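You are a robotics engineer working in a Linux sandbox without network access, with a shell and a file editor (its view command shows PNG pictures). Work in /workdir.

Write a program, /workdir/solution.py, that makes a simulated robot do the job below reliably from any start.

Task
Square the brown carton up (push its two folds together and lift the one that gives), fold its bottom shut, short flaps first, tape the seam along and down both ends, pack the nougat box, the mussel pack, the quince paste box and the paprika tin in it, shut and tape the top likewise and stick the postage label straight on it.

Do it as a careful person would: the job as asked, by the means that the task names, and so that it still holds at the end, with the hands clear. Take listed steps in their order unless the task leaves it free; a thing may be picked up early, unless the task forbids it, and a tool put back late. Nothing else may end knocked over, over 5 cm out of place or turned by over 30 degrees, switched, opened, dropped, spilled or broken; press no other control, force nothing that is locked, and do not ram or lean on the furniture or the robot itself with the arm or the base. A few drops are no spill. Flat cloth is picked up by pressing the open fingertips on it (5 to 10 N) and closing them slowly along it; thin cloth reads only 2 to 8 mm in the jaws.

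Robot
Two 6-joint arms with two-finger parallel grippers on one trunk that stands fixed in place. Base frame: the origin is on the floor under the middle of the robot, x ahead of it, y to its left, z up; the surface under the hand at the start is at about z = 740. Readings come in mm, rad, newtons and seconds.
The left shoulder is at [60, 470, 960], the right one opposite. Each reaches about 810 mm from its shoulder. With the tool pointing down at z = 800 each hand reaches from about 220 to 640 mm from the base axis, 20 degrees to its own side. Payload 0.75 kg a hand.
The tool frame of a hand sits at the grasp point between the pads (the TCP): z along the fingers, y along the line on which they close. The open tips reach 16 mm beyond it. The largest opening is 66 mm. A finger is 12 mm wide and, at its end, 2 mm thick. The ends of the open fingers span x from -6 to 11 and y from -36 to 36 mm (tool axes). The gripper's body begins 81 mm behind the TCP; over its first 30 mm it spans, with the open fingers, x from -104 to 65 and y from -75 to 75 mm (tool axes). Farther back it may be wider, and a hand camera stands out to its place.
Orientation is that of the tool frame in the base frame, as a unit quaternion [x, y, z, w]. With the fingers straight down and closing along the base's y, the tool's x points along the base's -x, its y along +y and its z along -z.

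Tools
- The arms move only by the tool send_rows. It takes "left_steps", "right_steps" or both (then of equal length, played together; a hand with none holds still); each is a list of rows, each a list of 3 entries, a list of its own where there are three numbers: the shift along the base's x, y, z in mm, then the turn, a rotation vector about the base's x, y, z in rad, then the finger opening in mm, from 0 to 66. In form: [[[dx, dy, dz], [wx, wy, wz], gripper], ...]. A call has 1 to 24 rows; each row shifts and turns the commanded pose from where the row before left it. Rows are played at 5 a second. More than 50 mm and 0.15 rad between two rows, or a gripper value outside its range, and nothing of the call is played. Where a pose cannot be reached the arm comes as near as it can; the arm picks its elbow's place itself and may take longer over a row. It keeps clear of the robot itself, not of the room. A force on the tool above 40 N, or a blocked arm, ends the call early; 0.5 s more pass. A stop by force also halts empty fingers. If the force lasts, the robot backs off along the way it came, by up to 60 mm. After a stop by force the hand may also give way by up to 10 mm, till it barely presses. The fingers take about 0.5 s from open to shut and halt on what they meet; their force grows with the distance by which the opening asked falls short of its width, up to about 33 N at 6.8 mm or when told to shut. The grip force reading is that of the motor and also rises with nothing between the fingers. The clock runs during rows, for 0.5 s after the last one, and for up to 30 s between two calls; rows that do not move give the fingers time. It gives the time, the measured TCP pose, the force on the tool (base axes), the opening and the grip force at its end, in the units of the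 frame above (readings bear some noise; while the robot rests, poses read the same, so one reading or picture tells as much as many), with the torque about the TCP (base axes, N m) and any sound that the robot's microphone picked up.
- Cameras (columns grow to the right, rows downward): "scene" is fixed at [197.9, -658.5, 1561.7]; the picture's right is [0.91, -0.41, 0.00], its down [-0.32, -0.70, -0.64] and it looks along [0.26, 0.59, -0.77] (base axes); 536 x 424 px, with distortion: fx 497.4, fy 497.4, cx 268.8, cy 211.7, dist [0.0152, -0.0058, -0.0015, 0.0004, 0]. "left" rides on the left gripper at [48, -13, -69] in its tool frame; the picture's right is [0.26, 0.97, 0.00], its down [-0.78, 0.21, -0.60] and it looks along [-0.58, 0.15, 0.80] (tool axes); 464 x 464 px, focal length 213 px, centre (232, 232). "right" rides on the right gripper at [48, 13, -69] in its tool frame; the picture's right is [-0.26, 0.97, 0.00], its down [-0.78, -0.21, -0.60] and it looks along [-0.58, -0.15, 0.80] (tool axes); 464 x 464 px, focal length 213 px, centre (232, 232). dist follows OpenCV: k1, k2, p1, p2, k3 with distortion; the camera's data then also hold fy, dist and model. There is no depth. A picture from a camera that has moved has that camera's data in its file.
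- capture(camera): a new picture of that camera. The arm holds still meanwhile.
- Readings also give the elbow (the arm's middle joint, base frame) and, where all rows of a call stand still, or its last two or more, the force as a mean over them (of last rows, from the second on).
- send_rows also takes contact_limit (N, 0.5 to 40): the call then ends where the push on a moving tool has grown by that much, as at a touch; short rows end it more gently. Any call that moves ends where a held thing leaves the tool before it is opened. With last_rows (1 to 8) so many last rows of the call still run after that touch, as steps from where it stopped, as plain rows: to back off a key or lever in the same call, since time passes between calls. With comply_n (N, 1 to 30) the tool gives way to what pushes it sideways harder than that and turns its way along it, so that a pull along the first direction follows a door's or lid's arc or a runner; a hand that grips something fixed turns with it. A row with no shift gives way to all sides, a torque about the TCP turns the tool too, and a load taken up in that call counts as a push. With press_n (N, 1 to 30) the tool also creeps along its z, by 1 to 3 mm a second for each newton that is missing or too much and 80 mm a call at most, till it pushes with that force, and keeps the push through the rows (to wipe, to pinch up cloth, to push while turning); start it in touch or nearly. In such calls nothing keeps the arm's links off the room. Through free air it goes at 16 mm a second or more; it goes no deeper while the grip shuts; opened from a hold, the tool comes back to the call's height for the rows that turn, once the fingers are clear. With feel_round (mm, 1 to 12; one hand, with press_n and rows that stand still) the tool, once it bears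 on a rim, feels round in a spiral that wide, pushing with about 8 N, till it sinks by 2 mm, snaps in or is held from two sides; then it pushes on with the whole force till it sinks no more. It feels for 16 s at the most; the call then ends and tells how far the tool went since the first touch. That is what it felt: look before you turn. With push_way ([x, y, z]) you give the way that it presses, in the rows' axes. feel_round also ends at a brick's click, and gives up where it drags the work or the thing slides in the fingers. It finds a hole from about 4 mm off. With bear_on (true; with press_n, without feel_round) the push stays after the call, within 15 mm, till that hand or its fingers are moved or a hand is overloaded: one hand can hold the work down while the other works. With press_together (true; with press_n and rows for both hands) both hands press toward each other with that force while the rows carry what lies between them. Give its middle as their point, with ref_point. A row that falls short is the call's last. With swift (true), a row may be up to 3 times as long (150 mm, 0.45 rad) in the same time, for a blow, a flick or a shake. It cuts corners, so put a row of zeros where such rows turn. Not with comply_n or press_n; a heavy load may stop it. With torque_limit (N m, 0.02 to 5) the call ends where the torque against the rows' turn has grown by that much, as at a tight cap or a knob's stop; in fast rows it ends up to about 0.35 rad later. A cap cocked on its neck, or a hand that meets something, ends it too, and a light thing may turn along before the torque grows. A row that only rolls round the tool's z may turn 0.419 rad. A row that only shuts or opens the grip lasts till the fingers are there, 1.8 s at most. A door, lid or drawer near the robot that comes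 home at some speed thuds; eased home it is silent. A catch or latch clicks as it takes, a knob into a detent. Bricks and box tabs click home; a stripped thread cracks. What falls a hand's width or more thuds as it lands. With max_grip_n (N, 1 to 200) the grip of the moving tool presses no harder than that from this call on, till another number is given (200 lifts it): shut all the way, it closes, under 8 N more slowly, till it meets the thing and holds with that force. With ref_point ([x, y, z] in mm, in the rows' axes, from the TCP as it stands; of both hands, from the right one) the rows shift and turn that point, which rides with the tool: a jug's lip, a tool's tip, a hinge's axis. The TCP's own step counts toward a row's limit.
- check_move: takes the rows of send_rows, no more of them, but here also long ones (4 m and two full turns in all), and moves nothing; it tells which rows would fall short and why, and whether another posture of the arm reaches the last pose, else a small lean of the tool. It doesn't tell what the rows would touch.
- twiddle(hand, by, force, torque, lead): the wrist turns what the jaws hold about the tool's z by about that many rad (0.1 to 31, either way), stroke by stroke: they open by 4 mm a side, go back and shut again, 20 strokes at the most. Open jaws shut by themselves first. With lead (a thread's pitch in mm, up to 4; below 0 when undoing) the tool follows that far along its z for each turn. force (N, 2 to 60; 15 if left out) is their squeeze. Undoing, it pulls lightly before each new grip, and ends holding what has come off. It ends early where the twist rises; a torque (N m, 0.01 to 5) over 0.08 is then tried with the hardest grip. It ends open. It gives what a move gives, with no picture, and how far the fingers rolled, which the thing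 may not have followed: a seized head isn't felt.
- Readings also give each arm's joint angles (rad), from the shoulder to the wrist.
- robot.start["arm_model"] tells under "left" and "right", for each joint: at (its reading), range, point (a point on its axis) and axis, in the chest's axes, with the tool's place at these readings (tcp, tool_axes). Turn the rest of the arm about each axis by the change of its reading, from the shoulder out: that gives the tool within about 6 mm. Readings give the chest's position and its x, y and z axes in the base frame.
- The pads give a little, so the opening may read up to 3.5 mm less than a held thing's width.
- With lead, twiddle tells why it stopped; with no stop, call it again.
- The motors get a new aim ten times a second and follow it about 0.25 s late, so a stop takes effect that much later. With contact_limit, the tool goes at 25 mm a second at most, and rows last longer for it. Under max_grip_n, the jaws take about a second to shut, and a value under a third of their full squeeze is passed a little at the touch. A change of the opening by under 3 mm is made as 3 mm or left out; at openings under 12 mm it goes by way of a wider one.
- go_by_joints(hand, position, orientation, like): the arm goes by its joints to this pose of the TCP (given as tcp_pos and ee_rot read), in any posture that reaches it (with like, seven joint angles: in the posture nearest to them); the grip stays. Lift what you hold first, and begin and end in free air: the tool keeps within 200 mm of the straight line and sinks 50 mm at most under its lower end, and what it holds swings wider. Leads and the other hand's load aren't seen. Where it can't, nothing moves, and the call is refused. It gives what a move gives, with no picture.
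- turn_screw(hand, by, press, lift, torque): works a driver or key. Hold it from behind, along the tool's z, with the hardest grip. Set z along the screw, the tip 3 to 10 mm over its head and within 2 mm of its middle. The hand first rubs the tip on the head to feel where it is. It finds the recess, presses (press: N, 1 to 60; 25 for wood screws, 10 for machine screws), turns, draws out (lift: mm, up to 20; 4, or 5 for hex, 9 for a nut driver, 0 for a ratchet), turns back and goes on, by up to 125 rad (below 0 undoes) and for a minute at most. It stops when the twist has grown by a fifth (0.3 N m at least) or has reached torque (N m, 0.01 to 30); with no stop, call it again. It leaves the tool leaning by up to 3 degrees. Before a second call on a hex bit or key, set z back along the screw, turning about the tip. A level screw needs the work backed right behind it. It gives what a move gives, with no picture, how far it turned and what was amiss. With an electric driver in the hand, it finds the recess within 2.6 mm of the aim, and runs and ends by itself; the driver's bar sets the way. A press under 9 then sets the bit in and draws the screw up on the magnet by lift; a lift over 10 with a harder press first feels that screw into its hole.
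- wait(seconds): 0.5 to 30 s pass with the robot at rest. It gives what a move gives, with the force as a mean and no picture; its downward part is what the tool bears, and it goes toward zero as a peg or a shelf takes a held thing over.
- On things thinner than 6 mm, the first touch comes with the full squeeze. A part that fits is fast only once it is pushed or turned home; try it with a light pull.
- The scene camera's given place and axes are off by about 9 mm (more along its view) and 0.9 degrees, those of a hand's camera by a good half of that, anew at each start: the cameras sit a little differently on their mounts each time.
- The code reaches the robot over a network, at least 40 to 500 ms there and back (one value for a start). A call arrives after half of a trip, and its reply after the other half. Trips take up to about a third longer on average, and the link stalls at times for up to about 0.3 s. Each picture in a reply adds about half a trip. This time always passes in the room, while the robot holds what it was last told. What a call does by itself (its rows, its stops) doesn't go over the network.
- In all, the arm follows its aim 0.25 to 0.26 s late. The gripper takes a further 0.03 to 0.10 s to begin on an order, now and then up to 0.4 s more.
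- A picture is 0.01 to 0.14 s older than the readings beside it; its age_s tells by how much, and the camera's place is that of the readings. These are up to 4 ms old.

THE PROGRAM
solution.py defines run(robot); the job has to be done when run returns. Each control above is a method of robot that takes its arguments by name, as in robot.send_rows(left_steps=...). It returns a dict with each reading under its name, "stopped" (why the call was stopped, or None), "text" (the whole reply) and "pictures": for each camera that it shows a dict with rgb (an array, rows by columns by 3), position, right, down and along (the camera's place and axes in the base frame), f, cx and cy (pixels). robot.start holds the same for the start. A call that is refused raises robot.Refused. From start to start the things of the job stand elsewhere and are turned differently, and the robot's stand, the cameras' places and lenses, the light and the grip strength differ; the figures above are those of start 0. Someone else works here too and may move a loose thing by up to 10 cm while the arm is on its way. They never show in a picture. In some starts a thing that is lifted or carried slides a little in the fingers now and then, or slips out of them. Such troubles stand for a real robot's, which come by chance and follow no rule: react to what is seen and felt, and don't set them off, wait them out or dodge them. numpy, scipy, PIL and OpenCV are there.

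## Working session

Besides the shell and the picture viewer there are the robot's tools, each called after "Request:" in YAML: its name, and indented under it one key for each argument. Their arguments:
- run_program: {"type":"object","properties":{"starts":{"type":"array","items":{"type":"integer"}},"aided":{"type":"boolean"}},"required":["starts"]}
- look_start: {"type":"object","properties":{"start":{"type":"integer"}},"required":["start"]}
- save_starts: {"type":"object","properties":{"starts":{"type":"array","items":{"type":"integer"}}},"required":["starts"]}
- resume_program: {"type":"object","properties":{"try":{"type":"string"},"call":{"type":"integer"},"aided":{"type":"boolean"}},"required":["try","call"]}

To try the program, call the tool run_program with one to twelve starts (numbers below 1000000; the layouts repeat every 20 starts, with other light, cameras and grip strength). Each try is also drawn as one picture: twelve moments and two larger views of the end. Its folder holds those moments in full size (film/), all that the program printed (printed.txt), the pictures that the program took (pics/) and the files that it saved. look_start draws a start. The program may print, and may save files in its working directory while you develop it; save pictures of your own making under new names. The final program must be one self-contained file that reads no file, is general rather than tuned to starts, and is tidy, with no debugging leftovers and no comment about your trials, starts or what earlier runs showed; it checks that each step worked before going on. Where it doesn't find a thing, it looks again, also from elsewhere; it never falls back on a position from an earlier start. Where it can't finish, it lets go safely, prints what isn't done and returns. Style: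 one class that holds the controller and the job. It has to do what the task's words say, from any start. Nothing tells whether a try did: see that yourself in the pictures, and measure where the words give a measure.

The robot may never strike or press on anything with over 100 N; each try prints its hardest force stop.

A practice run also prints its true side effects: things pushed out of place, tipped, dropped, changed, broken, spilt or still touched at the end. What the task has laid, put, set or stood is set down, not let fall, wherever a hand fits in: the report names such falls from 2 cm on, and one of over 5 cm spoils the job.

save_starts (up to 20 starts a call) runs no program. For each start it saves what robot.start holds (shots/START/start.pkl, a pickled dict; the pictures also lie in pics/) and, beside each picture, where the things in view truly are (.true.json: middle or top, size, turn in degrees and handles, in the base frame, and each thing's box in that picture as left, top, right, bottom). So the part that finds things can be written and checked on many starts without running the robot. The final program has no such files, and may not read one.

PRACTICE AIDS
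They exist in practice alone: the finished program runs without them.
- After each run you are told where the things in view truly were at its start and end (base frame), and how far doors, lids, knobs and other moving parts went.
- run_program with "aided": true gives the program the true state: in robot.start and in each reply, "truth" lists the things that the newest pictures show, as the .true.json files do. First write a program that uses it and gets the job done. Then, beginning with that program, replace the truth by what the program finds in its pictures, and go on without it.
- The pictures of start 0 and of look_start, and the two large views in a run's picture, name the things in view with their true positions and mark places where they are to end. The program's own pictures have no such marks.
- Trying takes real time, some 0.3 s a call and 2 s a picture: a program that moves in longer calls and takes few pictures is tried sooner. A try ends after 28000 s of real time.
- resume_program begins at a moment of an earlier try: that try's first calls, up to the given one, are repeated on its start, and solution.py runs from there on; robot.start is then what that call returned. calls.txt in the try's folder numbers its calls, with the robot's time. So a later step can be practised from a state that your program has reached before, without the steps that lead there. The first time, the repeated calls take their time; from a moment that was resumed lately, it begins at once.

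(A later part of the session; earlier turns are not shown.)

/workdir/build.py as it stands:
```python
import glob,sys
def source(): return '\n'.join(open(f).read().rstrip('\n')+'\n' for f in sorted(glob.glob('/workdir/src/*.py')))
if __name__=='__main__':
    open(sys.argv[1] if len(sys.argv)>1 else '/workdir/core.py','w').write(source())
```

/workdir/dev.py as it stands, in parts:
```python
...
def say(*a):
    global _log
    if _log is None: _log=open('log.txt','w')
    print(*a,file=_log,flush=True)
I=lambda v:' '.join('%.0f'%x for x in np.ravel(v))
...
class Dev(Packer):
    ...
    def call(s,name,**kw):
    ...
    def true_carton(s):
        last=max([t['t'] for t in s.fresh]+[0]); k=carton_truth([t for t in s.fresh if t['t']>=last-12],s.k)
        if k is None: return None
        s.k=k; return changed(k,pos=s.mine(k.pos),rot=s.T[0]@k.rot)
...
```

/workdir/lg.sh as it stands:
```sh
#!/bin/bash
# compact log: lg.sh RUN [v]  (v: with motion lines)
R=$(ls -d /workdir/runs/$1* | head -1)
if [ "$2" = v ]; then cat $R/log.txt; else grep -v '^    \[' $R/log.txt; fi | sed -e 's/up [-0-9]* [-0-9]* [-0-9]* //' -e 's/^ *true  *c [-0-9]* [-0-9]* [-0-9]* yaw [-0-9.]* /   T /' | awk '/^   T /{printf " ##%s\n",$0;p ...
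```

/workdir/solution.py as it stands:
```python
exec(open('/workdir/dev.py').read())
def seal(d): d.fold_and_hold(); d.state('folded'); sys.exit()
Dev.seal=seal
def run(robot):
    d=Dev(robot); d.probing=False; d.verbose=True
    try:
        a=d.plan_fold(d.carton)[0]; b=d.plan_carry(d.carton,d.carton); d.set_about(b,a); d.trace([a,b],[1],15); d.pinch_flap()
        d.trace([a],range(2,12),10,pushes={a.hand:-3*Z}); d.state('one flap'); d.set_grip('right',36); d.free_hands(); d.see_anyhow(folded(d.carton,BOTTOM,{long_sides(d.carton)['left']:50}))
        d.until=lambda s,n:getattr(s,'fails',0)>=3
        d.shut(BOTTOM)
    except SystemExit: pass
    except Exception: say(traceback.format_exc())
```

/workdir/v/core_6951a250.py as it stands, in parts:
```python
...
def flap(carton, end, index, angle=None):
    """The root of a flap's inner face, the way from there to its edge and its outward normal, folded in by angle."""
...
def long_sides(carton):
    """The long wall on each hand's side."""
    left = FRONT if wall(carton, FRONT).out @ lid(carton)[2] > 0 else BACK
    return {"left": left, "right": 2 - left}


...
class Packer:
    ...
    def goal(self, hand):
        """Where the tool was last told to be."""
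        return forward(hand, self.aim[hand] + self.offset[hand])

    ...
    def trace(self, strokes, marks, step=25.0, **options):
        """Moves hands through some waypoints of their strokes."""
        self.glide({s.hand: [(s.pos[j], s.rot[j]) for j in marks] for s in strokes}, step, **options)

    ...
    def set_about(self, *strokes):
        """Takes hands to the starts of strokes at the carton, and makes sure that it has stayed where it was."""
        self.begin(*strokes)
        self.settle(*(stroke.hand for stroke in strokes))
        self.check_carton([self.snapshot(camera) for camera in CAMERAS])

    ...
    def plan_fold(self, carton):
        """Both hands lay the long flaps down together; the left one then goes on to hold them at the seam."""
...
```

Request:
resume_program:
  try: "149_start271"
  call: 250
  aided: true

```text
start 271: the program ran to its end; ended at 722 s after 67 calls; force stops 0; side effects: carton front bottom is still touched; carton back bottom is still touched; picture: runs/152_start271/film.png
truly, at the start (base frame, mm): nougat box middle [646.0, 78.0, 759.0], turned 93.0 degrees; brown carton inside top [459.0, -133.0, 816.0], turned -99.0 degrees; mussel pack middle [561.0, 63.0, 762.0], turned 88.0 degrees; quince paste box middle [460.0, 187.0, 766.0], turned 87.0 degrees; paprika tin middle [580.0, 188.0, 781.0], turned 97.0 degrees; postage label middle [446.0, 62.0, 823.0], turned 91.0 degrees; label feeder middle [420.0, 61.0, 785.0], turned 91.0 degrees; brown carton left bottom flap middle [425.0, -94.0, 748.0], turned to 0.0 degrees (shut 90.0, open 0.0); brown carton front bottom flap middle [416.0, -126.0, 742.0], turned to 0.0 degrees (shut 90.0, open 0.0); brown carton back bottom flap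 middle [393.0, -269.0, 751.0], turned to 0.0 degrees (shut 90.0, open 0.0); brown carton left wall middle [506.0, -108.0, 748.0], turned to 2.0 degrees (shut 90.0, open 0.0); brown carton back wall middle [477.0, -283.0, 751.0], turned to 178.0 degrees (shut 90.0, open 0.0)
truly, at the end (base frame, mm): brown carton middle [369.0, -241.0, 861.0], turned -28.0 degrees; nougat box middle [646.0, 83.0, 759.0], turned 93.0 degrees; brown carton inside top [404.0, -175.0, 904.0], turned -28.0 degrees; mussel pack middle [562.0, 67.0, 762.0], turned 88.0 degrees; quince paste box middle [459.0, 190.0, 766.0], turned 87.0 degrees; paprika tin middle [579.0, 192.0, 781.0], turned 97.0 degrees; postage label middle [447.0, 65.0, 823.0], turned 91.0 degrees; brown carton left bottom flap middle [344.0, -145.0, 902.0], turned to 95.4 degrees (shut 90.0, open 0.0); brown carton front bottom flap middle [387.0, -208.0, 909.0], turned to 90.5 degrees (shut 90.0, open 0.0); brown carton back bottom flap middle [427.0, -145.0, 912.0], turned to 87.0 degrees (shut 90.0, open 0.0); brown carton left wall middle [312.0, -127.0, 861.0], turned to 87.4 degrees (shut 90.0, open 0.0); brown carton back wall middle [444.0, -112.0, 861.0], turned to 92.6 degrees (shut 90.0, open 0.0); brown carton right bottom flap middle [469.0, -208.0, 905.0], turned to 91.5 degrees (shut 90.0, open 0.0); brown carton left top flap middle [312.0, -126.0, 780.0], turned to -1.2 degrees (shut 90.0, open 0.0); brown carton front top flap middle [370.0, -240.0, 776.0], turned to 2.0 degrees (shut 90.0, open 0.0); brown carton right wall middle [501.0, -226.0, 861.0], turned to 87.4 degrees (shut 90.0, open 0.0)
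truly, parts that move: brown carton left bottom flap turns from 90 (shut) to 0 (open) degrees: 0 at the start, 0 to 95.4 on the way, 95.4 at the end; brown carton front bottom flap turns from 90 (shut) to 0 (open) degrees: 0 at the start, 0 to 90.5 on the way, 90.5 at the end; brown carton back bottom flap turns from 90 (shut) to 0 (open) degrees: 0 at the start, -1.4 to 90.4 on the way, 87 at the end; brown carton left wall turns from 90 (shut) to 0 (open) degrees: 2 at the start, 2 to 87.4 on the way, 87.4 at the end; brown carton back wall turns from 90 (shut) to 0 (open) degrees: 178 at the start, 92.6 to 178 on the way, 92.6 at the end; brown carton right bottom flap turns from 90 (shut) to 0 (open) degrees: 91.6 at the start, 91.5 to 91.6 on the way, 91.5 at the end; brown carton right wall turns from 90 (shut) to 0 (open) degrees: 87.4 at the start, 87.3 to 87.4 on the way, 87.4 at the end; brown carton front top flap turns from 90 (shut) to 0 (open) degrees: 0.1 at the start, 0.1 to 8.3 on the way, 2 at the end
```

```bash
cd /workdir; W=200 ./lg.sh 152_start271 v | grep -v "withdraw\|travel" | head -50
```

```text
loaded /workdir/runs/149_start271/ck_580.00.pkl
   [257] fit 0.39 c 429 -180 859 yaw -31.4 th 88 fl 3 90 -3 87 | 0 0 0 0 (lrs, 0 s) ##   T th 87 fl 1 92 -1 92 | 0 -0 1 -1  err -1 -2 0 0.2
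    [258] run:7 l 483 -78 957 e -2 -0 -1 F -14 13 1 gap 0.0 | r 391 -239 966 e 0 -1 -3 F 2 1 5 gap 35.9 
    [259] pinch_flap:1580 r 391 -239 965 e 0 -1 -4 F 2 2 8 gap 2.5 
    [260] run:8 l 481 -121 922 e 38 24 4 F -4 25 11 gap 0.0 
     one flap true c 425 -191 859 yaw -31.8 th 87 fl 10 92 16 91 | 8 -0 -2 -1
    [262] run:8 r 390 -245 963 e -0 -7 -5 F -7 -8 4 gap 37.4 
   [274] fit 0.13 c 434 -160 859 yaw -26.5 th 88 fl -3 90 42 87 | 0 0 0 0 (lrs, 2 s) ##   T th 87 fl 1 92 6 91 | 1 -0 -0 -1  err 74 127 0 -0.5
   [279] fit 0.40 c 360 -286 859 yaw -26.9 th 88 fl 0 90 6 87 | 0 0 0 0 (lrslrs, 6 s) ##   T th 87 fl 1 92 6 91 | 1 -0 -0 -1  err 0 1 0 -0.9
  place 417 -183 -26 strain 11.0 now 360 -286 -27 strain inf (14 s)
CK carry 417 -183 call 280 t 653
   [286] fit 0.29 c 359 -284 859 yaw -26.7 th 88 fl 0 90 6 87 | 0 0 0 0 (lrs, 0 s) ##   T th 87 fl 1 92 6 91 | 1 -0 -0 -1  err -1 3 0 -0.7
    [287] carry:1805 r 393 -225 967 e -1 1 -2 F 2 -1 5 gap 35.9 
    [288] pinch_flap:1580 r 393 -225 965 e -1 2 -4 F 4 2 9 gap 2.5 
    [289] carry:1807 r 447 -122 964 e -3 1 -4 F -1 -2 2 gap 2.5 
    [290] carry:1809 r 448 -123 962 e -2 1 -6 F -6 -7 -1 gap 36.5 
    [291] carry:1810 r 448 -129 1011 e 1 -2 -2 F -1 0 -7 gap 36.5 
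   [297] fit 0.46 c 414 -182 859 yaw -26.3 th 88 fl 3 90 6 87 | 0 0 0 0 (lrs, 1 s) ##   T th 87 fl 1 92 6 91 | 1 -0 0 -1  err 0 1 0 -0.2
CK seal  call 298 t 690
   [304] fit 0.40 c 414 -183 859 yaw -26.1 th 88 fl 3 90 6 87 | 0 0 0 0 (lrs, 1 s) ##   T th 87 fl 1 92 6 91 | 1 -0 0 -1  err -0 0 0 -0.0
    [305] fold_and_hold:2119 l 455 -85 965 e -2 0 0 F -13 14 -0 gap 0.0 | r 364 -279 965 e 0 -1 -2 F 2 -1 5 gap 0.0 
    [306] fold_and_hold:2120 l 424 -150 922 e -2 -1 3 F 4 -2 7 gap 0.0 | r 398 -210 923 e 1 2 2 F 2 0 10 gap 0.0 
    [307] fold_and_hold:2124 l 423 -151 921 e -2 -1 2 F 1 -1 8 gap 0.0 | r 398 -210 923 e 1 2 2 F 0 1 21 gap 0.0 
    [308] fold_and_hold:2125 l 361 -161 921 e 1 2 -2 F 5 -4 7 gap 0.0 
    [309] fold_and_hold:2126 l 361 -161 922 e 1 2 -1 F 9 -13 25 gap 0.0 | r 397 -210 923 e 0 2 2 F -2 -2 8 gap 0.0 
    [310] fold_and_hold:2128 r 380 -249 1008 e 1 -2 -3 F -0 1 -7 gap 0.0 
   [313] fit 0.32 c 413 -176 859 yaw -29.2 th 90 fl 87 90 87 90 | 0 0 0 0 (rs, 1 s) ##   T th 87 fl 90 92 87 95 | 2 -0 0 -1  err -1 2 0 -1.3
   [316] fit 0.40 c 414 -176 859 yaw -29.2 th 90 fl 84 90 87 90 | 0 0 0 0 (rsrs, 1 s) ##   T th 87 fl 90 92 87 95 | 2 -0 0 -1  err -0 2 0 -1.3
     folded true c 414 -178 859 yaw -27.9 th 87 fl 90 92 87 95 | 2 -0 0 -1
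```

```bash
cd /workdir && cat > x_fold.py <<'EOF'
exec(open('/workdir/dev.py').read())
def run(robot):
    d=Dev(robot); d.probing=False; d.verbose=False
    try:
        left,right=d.plan_fold(d.carton); d.set_about(right,left); d.trace([left,right],[1],20); k=d.carton
        for j in range(2,12):
            d.trace([left,right],[j],10,pushes=dict.fromkeys(SIDE,-.3*(j-1)*Z)); out=[]
            for s in (left,right):
                f=flap(k,BOTTOM,long_sides(k)[s.hand],0); F=np.column_stack([-f.out,Z,f.along]); p,R=d.goal(s.hand)
                out.append('%s cmd %s is %s F %s'%(s.hand[0],I((p+R@TIP-f.hinge)@F),I((d.tip(s.hand)-f.hinge)@F),I(vec(*d.now[s.hand+'_force'])@F)))
            d.call('capture',camera='scene'); t=d.true_carton(); say(j,*out,'| shift',I((t.pos-k.pos)@F),'fl',I(t.flaps[0]),'up',I(t.rot[2]*100))
        say([np.degrees(np.arccos(-s.rot[2][2,2])) for s in (left,right)])
    except Exception: say(traceback.format_exc())
EOF
cp x_fold.py solution.py
```

```text
(no output)
```

Request:
resume_program:
  try: "149_start271"
  call: 250
  aided: true

```text
start 271: the program ran to its end; ended at 611 s after 28 calls; force stops 0; side effects: carton back bottom is still touched; carton front bottom is still touched; picture: runs/153_start271/film.png
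truly, at the start (base frame, mm): nougat box middle [646.0, 78.0, 759.0], turned 93.0 degrees; brown carton inside top [459.0, -133.0, 816.0], turned -99.0 degrees; mussel pack middle [561.0, 63.0, 762.0], turned 88.0 degrees; quince paste box middle [460.0, 187.0, 766.0], turned 87.0 degrees; paprika tin middle [580.0, 188.0, 781.0], turned 97.0 degrees; postage label middle [446.0, 62.0, 823.0], turned 91.0 degrees; label feeder middle [420.0, 61.0, 785.0], turned 91.0 degrees; brown carton left bottom flap middle [425.0, -94.0, 748.0], turned to 0.0 degrees (shut 90.0, open 0.0); brown carton front bottom flap middle [416.0, -126.0, 742.0], turned to 0.0 degrees (shut 90.0, open 0.0); brown carton back bottom flap middle [393.0, -269.0, 751.0], turned to 0.0 degrees (shut 90.0, open 0.0); brown carton left wall middle [506.0, -108.0, 748.0], turned to 2.0 degrees (shut 90.0, open 0.0); brown carton back wall middle [477.0, -283.0, 751.0], turned to 178.0 degrees (shut 90.0, open 0.0)
truly, at the end (base frame, mm): brown carton middle [380.0, -232.0, 861.0], turned -33.0 degrees; nougat box middle [646.0, 83.0, 759.0], turned 93.0 degrees; brown carton inside top [421.0, -170.0, 904.0], turned -33.0 degrees; mussel pack middle [562.0, 67.0, 762.0], turned 88.0 degrees; quince paste box middle [459.0, 190.0, 766.0], turned 87.0 degrees; paprika tin middle [579.0, 192.0, 781.0], turned 97.0 degrees; postage label middle [447.0, 65.0, 823.0], turned 91.0 degrees; brown carton front bottom flap middle [400.0, -201.0, 909.0], turned to 90.4 degrees (shut 90.0, open 0.0); brown carton back bottom flap middle [447.0, -142.0, 909.0], turned to 90.4 degrees (shut 90.0, open 0.0); brown carton left bottom flap middle [364.0, -134.0, 905.0], turned to 91.4 degrees (shut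 90.0, open 0.0); brown carton back wall middle [467.0, -112.0, 861.0], turned to 92.7 degrees (shut 90.0, open 0.0); brown carton right bottom flap middle [482.0, -209.0, 905.0], turned to 91.6 degrees (shut 90.0, open 0.0); brown carton left wall middle [334.0, -113.0, 861.0], turned to 87.3 degrees (shut 90.0, open 0.0); brown carton right wall middle [512.0, -231.0, 861.0], turned to 87.3 degrees (shut 90.0, open 0.0); brown carton back top flap middle [467.0, -112.0, 776.0], turned to 1.4 degrees (shut 90.0, open 0.0); brown carton left top flap middle [334.0, -112.0, 780.0], turned to -1.2 degrees (shut 90.0, open 0.0)
truly, parts that move: brown carton left bottom flap turns from 90 (shut) to 0 (open) degrees: 0 at the start, 0 to 91.5 on the way, 91.4 at the end; brown carton front bottom flap turns from 90 (shut) to 0 (open) degrees: 0 at the start, 0 to 90.4 on the way, 90.4 at the end; brown carton back bottom flap turns from 90 (shut) to 0 (open) degrees: 0 at the start, -1.4 to 90.4 on the way, 90.4 at the end; brown carton left wall turns from 90 (shut) to 0 (open) degrees: 2 at the start, 2 to 87.4 on the way, 87.3 at the end; brown carton back wall turns from 90 (shut) to 0 (open) degrees: 178 at the start, 92.6 to 178 on the way, 92.7 at the end; brown carton right bottom flap turns from 90 (shut) to 0 (open) degrees: 91.6 at the start, 91.6 to 91.6 on the way, 91.6 at the end; brown carton right wall turns from 90 (shut) to 0 (open) degrees: 87.4 at the start, 87.3 to 87.4 on the way, 87.3 at the end; brown carton front top flap turns from 90 (shut) to 0 (open) degrees: 0.1 at the start, 0.1 to 3.2 on the way, 1.6 at the end
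```

```bash
cd /workdir; cat runs/153_start271/log.txt | cut -c1-200
```

```text
loaded /workdir/runs/149_start271/ck_580.00.pkl
   [257] fit 0.40 c 429 -178 859 yaw -31.3 up 0 -100 -0 th 88 fl 3 90 -3 87 | 0 0 0 0 (lrs, 0 s)
         true    c 430 -178 859 yaw -31.6 up 0 -100 0 th 87 fl 1 92 -1 92 | 0 -0 1 -1  err -1 0 0 0.3
2 l cmd -10 52 -0 is -11 48 0 F -5 0 20 r cmd -6 52 -0 is -6 51 0 F -9 -2 -4 | shift 2 1 0 fl 2 92 1 91 up -0 -100 -1
3 l cmd 1 52 -0 is -8 48 -3 F -8 2 20 r cmd 4 52 0 is 4 50 -0 F -12 -0 -4 | shift 6 -0 -1 fl 8 92 6 91 up 0 -100 0
4 l cmd 11 50 0 is -4 48 -8 F -11 2 21 r cmd 14 50 -0 is 12 48 1 F -15 0 -4 | shift 7 -0 -1 fl 15 92 12 91 up -0 -100 0
5 l cmd 19 48 -0 is -0 45 -9 F -11 3 16 r cmd 23 46 0 is 20 45 0 F -15 3 -3 | shift 7 -0 -1 fl 25 92 17 91 up -0 -100 0
6 l cmd 27 44 -0 is 4 41 -11 F -13 4 20 r cmd 31 40 0 is 28 38 1 F -14 3 -3 | shift 5 -0 -2 fl 39 92 19 91 up -0 -100 0
7 l cmd 34 38 -0 is 6 38 -13 F -15 5 18 r cmd 37 34 -0 is 34 32 1 F -16 3 -4 | shift 3 -0 -2 fl 50 92 22 91 up -0 -100 0
8 l cmd 40 32 -0 is 14 35 -13 F -14 7 18 r cmd 42 28 -0 is 39 26 2 F -16 5 -3 | shift 3 -0 -2 fl 60 92 35 91 up -0 -100 0
9 l cmd 44 25 -0 is 20 30 -13 F -12 8 10 r cmd 46 21 -0 is 44 19 2 F -14 5 -3 | shift 3 -0 -2 fl 71 92 47 91 up -0 -100 0
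10 l cmd 48 16 -0 is 41 24 -6 F -6 7 10 r cmd 49 14 0 is 48 14 2 F -3 9 0 | shift 3 -0 -1 fl 79 92 71 91 up 0 -100 0
11 l cmd 50 3 -0 is 52 6 0 F -0 8 -5 r cmd 50 2 -0 is 52 4 0 F 2 10 2 | shift 5 -0 -1 fl 90 92 90 91 up 0 -100 0
[np.float64(68.0), np.float64(45.0)]
```

```bash
cd /workdir && ls && wc -l src/*.py && cat src/60_shut.py
```

```text
__pycache__
build.py
ck1.py
ck2.py
ckl.py
core.py
crop.py
dev.py
dry.py
dryall.sh
e1.py
ed.py
fl.py
fl2.py
fl3.py
ft.py
fv.py
last.sh
lg.sh
lp.sh
mem.py
mkmap.py
mont.py
old
pics
q.py
replay.py
runs
shots
solution.py
src
start0
stub_dev.py
sv.py
t10.py
t11.py
t11b.py
t12.py
t13.py
t14.py
t15.py
t16.py
t17.py
t18.py
t19.py
t19b.py
t19c.py
t20.py
t21.py
t22.py
t23.py
t24.py
t25.py
t26.py
t27.py
t28.py
t29.py
t30.py
t31.py
t32.py
t33.py
t34.py
t5.py
t6.py
t7.py
t8.py
t9.py
topview.py
tp.py
tv.py
v
vt.py
x_drop.py
x_fold.py
x_lab.py
x_lab2.py
x_roll.py
x_t2.py
x_tape.py
x_var.py
    62 src/00_head.py
   176 src/10_math.py
   115 src/12_vision.py
   135 src/14_match.py
   205 src/15_carton.py
    69 src/16_shapes.py
   106 src/17_fit.py
   391 src/20_motion.py
   274 src/30_eyes.py
   133 src/35_handling.py
   136 src/40_places.py
   229 src/50_square.py
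   315 src/60_shut.py
   199 src/70_pack.py
    79 src/80_label.py
    38 src/90_job.py
  2662 total
    # ------------------------------------------------------------------ shutting and taping an end

    def plan_crease(self, carton, index):
        """One finger sweeps a short flap in; then both pinch it against its wall, so that it stays down."""
        end = upper_end(carton)
        upright, start = flap(carton, end, index, 0), min(carton.flaps[end, index], 50)
        axis = np.cross(upright.way, -upright.out)
        side, skew, late_skew, roll = grid([-15, 0, 15], [-20, 0, 20], [-30, -15, 0, 15, 30], [0, 180])
        path, gaps = [], []

        def add(point, tilt, gap, skew, flank=0):
            rot, normal = spin(axis, tilt) @ astride(upright, skew, roll), spin(axis, tilt) @ upright.out
            across = gap / 2 + 0.37 * flank + 2 * (flank > 0)
            path.append((point + np.outer(side, upright.along) + across * normal - (TIP[2] - flank) * rot[..., 2], rot))
            gaps.append(gap)

        for more, least, above, outside in ((0, -90, 45, 6), (0, -90, 10, 6), (10, 12, -8, 0), (20, 30, -8, 0),
                                            (22, 48, -6, 0), (24, 60, -4, 0)):
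            f = flap(carton, end, index, max(start + more, least))
            add(f.hinge + BOARD * f.out + FLAP * f.way + above * Z + outside * upright.out, 42, OPEN, skew, 22)
        for angle, tilt, part, spare in ((75, 28, 0, 30), (90, 10, 0.3, 30), (105, -8, 0.7, 30), (122, -20, 1, 12),
                                         (137, -25, 1, 3), (152 if end == BOTTOM else 148, -25, 1, 0)):
            f = flap(carton, end, index, angle)
            point = f.hinge + BOARD * f.out + (50 if angle < 100 else 46) * f.way
            gap = ((upright.hinge - point) @ upright.out + BOARD + spare) / np.cos(np.radians(tilt))
            add(point - 3 * Z * (angle < 110), tilt, min(OPEN, gap), skew + part * (late_skew - skew))
        for above, tilt in ((-5, -15), (25, -8), (85, -8)):
            add(upright.hinge - 40 * upright.out + above * Z, tilt, OPEN, late_skew)
        pos, rot = stacked(path)
        stroke = self.choose("right", pos, rot, (np.abs(skew) + np.abs(late_skew)) / 20 + np.abs(side) / 30, 14, -5,
                             opening=55, ignore=(f"carton flap {end}{index}",), touch=("carton wall",))
        return changed(stroke, gaps=gaps, opening=OPEN)

    def crease(self, index):
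        stroke, end = self.plan_crease(self.carton, index), upper_end(self.carton)
        self.set_about(stroke)
        self.trace([stroke], [1])
        self.settle("right")
        self.trace([stroke], range(2, 9), 8)
        self.believe(changed(folded(self.carton, end, {index: 88}), angle=88.0))
        for j in (9, 10, 11):
            self.knead(stroke, j, stroke.gaps[j])
        self.call("wait", seconds=4)
        self.trace([stroke], [12], 10, grips={"right": OPEN})
        self.trace([stroke], [13, 14])
        self.see_carton(loose=[end], shear=10 * (self.carton.flaps[BOTTOM, 4 - index] < 60))

    def plan_fold(self, carton):
        """Both hands lay the long flaps down together; the left one then goes on to hold them at the seam."""
        end, (top, ahead, left), strokes = upper_end(carton), lid(carton), []
        for hand, tilts, turns, best in (("left", [45, 52, 60, 68], [0, 15, 30], 60), ("right", [35, 45, 55], [-30, -15, 0], 45)):
            index, inward = long_sides(carton)[hand], heading(SIDE[hand] * left)
            rot, tilt, azimuth, _ = tool_options(tilts, inward + vec(*turns))
            start = min(carton.flaps[end, index], 60)
            pos = [on_flap(flap(carton, end, index, angle), 1, rot) - 4 * Z * (angle == 90)
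                   for angle in np.r_[start - 20, start - 20, np.linspace(start, 90, 10)]]
            pos[0] = pos[0] - 50 * rot[..., 2] + 20 * Z
            if hand == "left":
                pos.append(pos[-1] + 13 * Z)
                pos += [touching(top - 50 * ahead + aside * left + above * Z, Z, rot)
                        for aside, above in ((-18, 11), (-18, 0), (-18, 17), (52, 17), (52, 0), (80, 60))]
            else:
                pos.append(pos[-1] + 90 * Z - 40 * left)
            strokes.append(self.choose(hand, np.stack(pos, 1), rot[:, None], np.abs(tilt - best) / 10 + np.abs(azimuth - inward) / 40,
                                       12, 0, opening=0, ignore=(f"carton flap {end}",), touch=("carton wall",)))
        return strokes

    def fold_and_hold(self):
        """Shuts the long flaps and leaves the left hand bearing on them; gives that hand's stroke.

        A flap that is well ahead of the other goes down first, and the carton is held by it so that it does not slide.
        """
        end, (left, right) = upper_end(self.carton), self.plan_fold(self.carton)
        angle = {hand: self.carton.flaps[end, index] for hand, index in long_sides(self.carton).items()}
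        first = [stroke for stroke in (left, right) if angle[stroke.hand] > angle[OTHER[stroke.hand]] - 25]
        self.set_about(right, left)
        self.trace([left, right], [1], 20)
        self.trace(first, range(2, 12), 10, pushes={stroke.hand: -3 * Z for stroke in first})
        if len(first) == 1:
            self.press({first[0].hand: -16 * Z})
            self.trace([left if first[0] is right else right], range(2, 12), 10)
        self.press({"left": -3 * Z, "right": -16 * Z})
        self.trace([left], [12, 13, 14], 10)
        self.press({"left": -ANCHOR * Z, "right": np.zeros(3)})
        self.believe(changed(folded(self.carton, end, dict.fromkeys(range(4), 90)), angle=90.0))
        self.trace([right], [12])
        carton = self.see_carton(loose={end} - self.taped, hands=["right"])
        if carton.flaps[end, [FRONT, BACK]].min() < 72:
            raise RuntimeError("the long flaps did not shut")
        self.believe(folded(carton, end, dict.fromkeys(range(4), 90)))
        return left

    def plan_gun(self):
        place = self.things["gun"].place
        aside, veer, nod = grid(np.arange(-8, 9, 2), [-15, 0, 15], [-15, 0, 15])
        path = [(placed(GUN_GRIP, place) + vec(*off),
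                 spin(Z, place[3] + aside + part * veer) @ spin(Y, part * nod) @ gun_hold())
                for off, part in (((-10, 0, 100), 1), ((-3, 0, 40), 0), ((0, 0, 0), 0), ((0, 0, 20), 0), ((0, 0, 120), 1))]
        return self.choose("right", *stacked(path), np.abs(aside) / 1.5 + (np.abs(veer) + np.abs(nod)) / 15, least=-35,
                           opening=60, touch=("gun", "board of gun"))

    def take_gun(self):
        self.grasp("gun", self.approach("gun", self.plan_gun), GUN_WIDTH, 200, gun_load())
        self.point["right"] = (ROLLER - GUN_GRIP) @ gun_hold()

    def plan_tape(self, carton):
        marks = [(HALF_LONG + 40, 40, 0), (HALF_LONG + 30, -55, 0), (HALF_LONG + 12, 0, 0), (30, 12, 15), (-10, 12, 28),
                 (-40, 12, 40), (-70, 12, 46), (-HALF_LONG, 12, 52), (-HALF_LONG - 18, 15, 61), (-HALF_LONG - 18, -38, 61),
                 (-HALF_LONG - 12, -38, 48), (-HALF_LONG - 35, -34, 40)]
        pos, rot = (np.array([column]) for column in zip(*(gun_pose(carton, *mark) for mark in marks)))
        load, self.load["right"] = self.load["right"], gun_load()
        try:
            return self.choose("right", pos, rot, least=-5, opening=GUN_WIDTH, ignore=("carton", "gun"))
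        finally:
            self.load["right"] = load

    def roll_to(self, *marks, step=8.0, push=None):
        """Moves the gun's roller through marks along the seam, above the lid and of lean."""
        self.glide({"right": [gun_pose(self.carton, *mark) for mark in marks]}, step,
                   pushes=None if push is None else {"right": -push * Z})

    def start_tape(self):
        """Rolls the tape up the far wall and onto the lid. The arm and the grip give way, so the roller is led well within the wall."""
        edge, (top, ahead, _), firm = HALF_LONG, lid(self.carton), 20 + self.firmer
        self.begin(self.plan_tape(self.carton), busy=("left",))
        self.roll_to((edge + 30, -49, 0), step=20)
        self.settle("right")
        self.heard = ""
        self.roll_to((edge + 14, -49, 0), (edge - firm, -41, 0), step=4)
        self.roll_to((edge - firm, 8, 0), (edge - firm, 16, 2))
        for above in (24, 30, 36, 42):
            self.roll_to((edge - 22, above, 4), step=4)
            if (self.tip("right") - top) @ ahead < edge - 15 and self.gap("right") < GUN_WIDTH + 0.7:
                break
        self.roll_to((edge - 27, above, 6))
        self.roll_to((edge - 28, 9, 8), step=4, push=6)
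        if "rip" not in self.heard:
            self.roll_to((edge - 20, 60, 8), push=0)
            self.firmer = min(self.firmer + 4, 8)
            raise RuntimeError("the tape did not take")

    def run_tape(self, holding):
        """Rolls the tape on along the seam to the near edge.

        As the gun leans, it gives in the grip, and the hand sinks by as much as the roller lags.
        """
        self.roll_to((30, 9, 15), step=12)
        level = self.tip("right")[2]
        self.taped.add(upper_end(self.carton))
        self.press({"left": np.zeros(3)}, 2)
        self.trace([holding], [15, 16, 17], 12)
        self.press({"left": -ANCHOR * Z}, 3)
        self.roll_to((-10, 9, 28), (-40, 9, 40), (18 - HALF_LONG, 9, 50), step=12, push=9)
        lag = 0.8 * np.clip(level - self.tip("right")[2], 0, 30)
        self.roll_to((8 - HALF_LONG - lag, 9, 52), step=5)
        self.end_tape(level)
        self.press({"left": np.zeros(3)}, 2)
        self.trace([holding], [18])

    def end_tape(self, level):
        """Rolls the tape down the near wall and cuts it; level is the roller's height on the lid.

        The gun droops by as much as it pries the jaws apart. The roller would catch on the near flap's
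        crease, so it only dabs the tape on there and sets in again below.
        """
        edge, (top, ahead, _) = HALF_LONG, lid(self.carton)
        self.roll_to((-edge - 18, 22, 61), step=5, push=0)
        droop = 2 + 10 * np.clip(self.gap("right") - GUN_WIDTH, 0, 1.2)
        rim = np.clip(4 + level + droop - self.tip("right")[2], -4, 26)
        self.roll_to((-edge - 18, rim, 61), step=5)
        self.heard = ""
        for firm in (8, 13, 18, 23):
            self.roll_to((firm - edge, rim, 61), step=4)
            if "rip" in self.heard or (self.tip("right") - top) @ ahead < firm - edge - 15:
                break
        self.roll_to((-edge - 15, rim, 61), (-edge - 15, rim - 10, 61), (firm + 2 - edge, rim - 10, 61), step=4)
        self.roll_to((firm + 2 - edge, rim - 38, 61), (firm + 4 - edge, rim - 38, 48), (-edge - 35, -30, 40))
        self.shift("right", vec(-10, 0, 110))

    def tape_cover(self):
        """The shares of the seam's halves and of the end walls' rims that show tape, as seen from both ends."""
        top, ahead, left = lid(self.carton)
        views = [self.peek("right", top + way * HALF_LONG * ahead, heading(way * ahead - 0.7 * left), 40, 200) for way in (1, -1)]
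        return tape_shares(self.carton, upper_end(self.carton), views)

    def seal(self):
        holding = self.fold_and_hold()
        for tries_left in (2, 1, 0):
            try:
                self.plan_tape(self.carton)
                self.take_gun()
                self.start_tape()
                break
            except RuntimeError as trouble:
                if not tries_left or not self.push["left"].any():
                    raise
                self.dare("cannot get there" in str(trouble))
                self.withdraw("right")
                if "right" in self.held:
                    self.put_back("right")
        self.run_tape(holding)
        self.put_back("right")
        self.see_carton()
        if min(self.tape_cover(), default=1) < 0.88:
            self.firmer = min(self.firmer + 4, 8)
            raise RuntimeError("the tape does not reach down both ends")
        self.sealed.add(upper_end(self.carton))

    def shut(self, end):
        """Folds an end shut, short flaps first, and tapes it."""
        def begun():
            return self.carton.flaps[end, [FRONT, BACK]].max() > 25

        def whole_plan(carton):
            down = folded(changed(carton, angle=90.0), end, {LEFT: 88, RIGHT: 88})
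            self.imagine(down)
            strokes = [self.plan_tape(down), *self.plan_fold(down)]
            if not begun():
                strokes += [self.plan_crease(folded(down, end, {index: 0}), index) for index in (RIGHT, LEFT)]
            shut = folded(down, end, dict.fromkeys(range(4), 90))
            next_plan = self.plan_turn if end == BOTTOM else lambda there: [self.plan_label(there)]
            return strokes + [Record(strain=min(self.strain(next_plan, shut), 12) / 2)]

        self.bring(whole_plan, self.carry, (375, -165, -20))
        for _ in range(10):
            flaps = self.carton.flaps[end]
            if self.strain(whole_plan, self.carton) == np.inf:
                self.bring(whole_plan, self.drag if flaps[[FRONT, BACK]].min() > 75 else self.carry, (375, -165, -20))
            elif not begun() and flaps[[RIGHT, LEFT]].min() < 78:
                self.attempt(self.crease, RIGHT if flaps[RIGHT] < 78 else LEFT)
            else:
                self.attempt(self.seal)
            if end in self.sealed:
                return
        raise RuntimeError("the end is not shut and taped")

    # ------------------------------------------------------------------ turning the carton over

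    def plan_turn(self, carton):
        """The hands squeeze the long walls near the open end; the right one rolls the carton over about the left one's tip.

        Right fingers that dip steeply slide on the wall, and a left arm that is stretched far cannot lift.
        """
        across = carton.rot[:, 2] * np.sign(carton.rot[1, 2])
        ahead, first = np.cross(across, Z), 0 if carton.rot[2, 1] < -0.7 else 90
        ways = [-1, 1] if first == 0 else [np.sign(np.cross(carton.rot[:, 1], Z) @ across)]
        pivot, rooms = carton.pos + 23 * carton.rot[:, 1], np.full(len(ways), np.inf)
        marks = [(pivot + 60 * Z, 30, first), (pivot, 12, first), (pivot, 0, first), (pivot + 12 * Z, 0, first)]
        for angle in range(first, 181, 15):
            swept = np.array([(carton_points(carton) - pivot) @ spin(across, way * (angle - first)).T for way in ways])
            height = max(16 - swept[..., 2].min(), np.interp(angle, (0, 90, 180), (120, 148, 120)))
            marks.append((vec(*pivot[:2], self.table + height), 0, angle))
            rooms = np.minimum(rooms, self.room_for(marks[-1][0] + swept))
        low = marks[-1][0] - 52 * Z
        marks += [(low, 0, 180), (low + 20 * Z, 14, 180), (low + 65 * Z, 40, 180)]
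        rot, tilt, azimuth, roll = tool_options([45, 52, 60, 68], heading(-across) + vec(-15, 0, 15, 30),
                                                [0, 30, 60, 120, 150, 180, 210, 240, 300, 330])
        pos = np.stack([touching(centre + (HALF_WIDE + off) * across, across, rot) for centre, off, _ in marks], 1)
        cost = leaning_on("left", rot, across, 0) + np.abs(tilt - 55) / 12 + np.abs(azimuth - heading(-across)) / 30
        cost += np.maximum(norm((pos[:, 2] - HAND / 2 * rot[..., 2] - shoulder("left"))[:, :2]) - 600, 0) / 3
        left = self.choose("left", pos, rot[:, None], cost, opening=0, ignore=("carton",))
        early, late, aside, k, roll = grid([8, 15, 25, 35], [8, 15, 25, 35], [-20, 0, 20], range(len(ways)), [0, 180])
        way, path, cost = np.array(ways)[k], [], np.where(rooms > 10, np.maximum(28 - rooms, 0) / 4, np.inf)[k]
        for centre, off, angle in marks:
            tips = spin(across, way * angle) @ ahead
            dip = np.tan(np.radians((early if angle < 90 else late) * abs(np.cos(np.radians(angle)))))
            fingers = across - np.outer(dip, Z) + np.outer(np.tan(np.radians(aside * np.sin(np.radians(angle)))), ahead)
            rot = frame(fingers - tips * (fingers * tips).sum(-1, keepdims=True), y=tips) @ spin(Z, roll)
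            path.append((touching(centre - (HALF_WIDE + off) * across, -across, rot, OPEN), rot))
        pos, rot = stacked(path)
        cost = cost + leaning_on("right", rot, -across, OPEN).max(-1) + (early + late + np.abs(aside)) / 20
        cost += 12 * (early > 15) + 4 * (late > 15)
        right = self.choose("right", pos, rot, cost, ignore=("carton",))
        return [left, changed(right, rolled=[set_on(turned(carton, spin(across, way[right.index] * (angle - first)), pivot), self.table)
                                             for angle in range(180, first, -90)])]

    def roll_over(self):
        start, strokes = self.carton, self.plan_turn(self.carton)
        across, last = start.rot[:, 2] * np.sign(start.rot[1, 2]), len(strokes[0].pos) - 1
        upright, *midway = strokes[1].rolled
        self.set_about(*strokes)
        self.trace(strokes, [1])
        self.settle(*SIDE)
        self.trace(strokes, [2], 5)
        self.press({hand: 18 * SIDE[hand] * across for hand in SIDE})
        for stroke in strokes:
            stroke.pos += across * ((self.pose(stroke.hand)[0] - self.goal(stroke.hand)[0]) @ across)
        self.believe(upright)
        for j in range(3, last - 2):
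            strokes[1].pos[j, 2] += np.clip(self.held_up()[0], -20, 0)  # a right hand that is higher bears the left one down
            self.trace(strokes, [j], 12)
            if sum(SIDE[h] * (self.pose(h)[0] - self.goal(h)[0]) @ across for h in SIDE) > 22:
                self.press({hand: np.zeros(3) for hand in SIDE})
                self.glide({h: [(self.goal(h)[0] - 30 * SIDE[h] * across, self.goal(h)[1])] for h in SIDE})
                raise RuntimeError("the carton slid from the hands")
        self.lower(strokes[0].pos[last - 2, 2])
        self.press({hand: np.zeros(3) for hand in SIDE})
        self.trace(strokes, [last - 1, last])
        self.see_anyhow(start, *midway)

    def lower(self, lowest):
        """Lowers both hands until the table takes what they hold; fingers driven on down a wall would jam."""
        self.sink(SIDE, 8, pushes={hand: 0.7 * self.push[hand] for hand in SIDE})
        free = self.held_up()
        while self.goal("left")[0][2] > lowest and (self.held_up() - free).min() < 3 and (self.held_up() - free).max() < 7:
            free = np.minimum(free, self.held_up())
            self.sink(SIDE, 4)

    def turn_over(self):
        for _ in range(5):
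            if self.carton.rot[2, 1] > 0.9:
                return
            self.bring(self.plan_turn, self.drag, (385, -170, -3), slack=5)
            self.attempt(self.roll_over)
        raise RuntimeError("the carton does not stand on its bottom")
```

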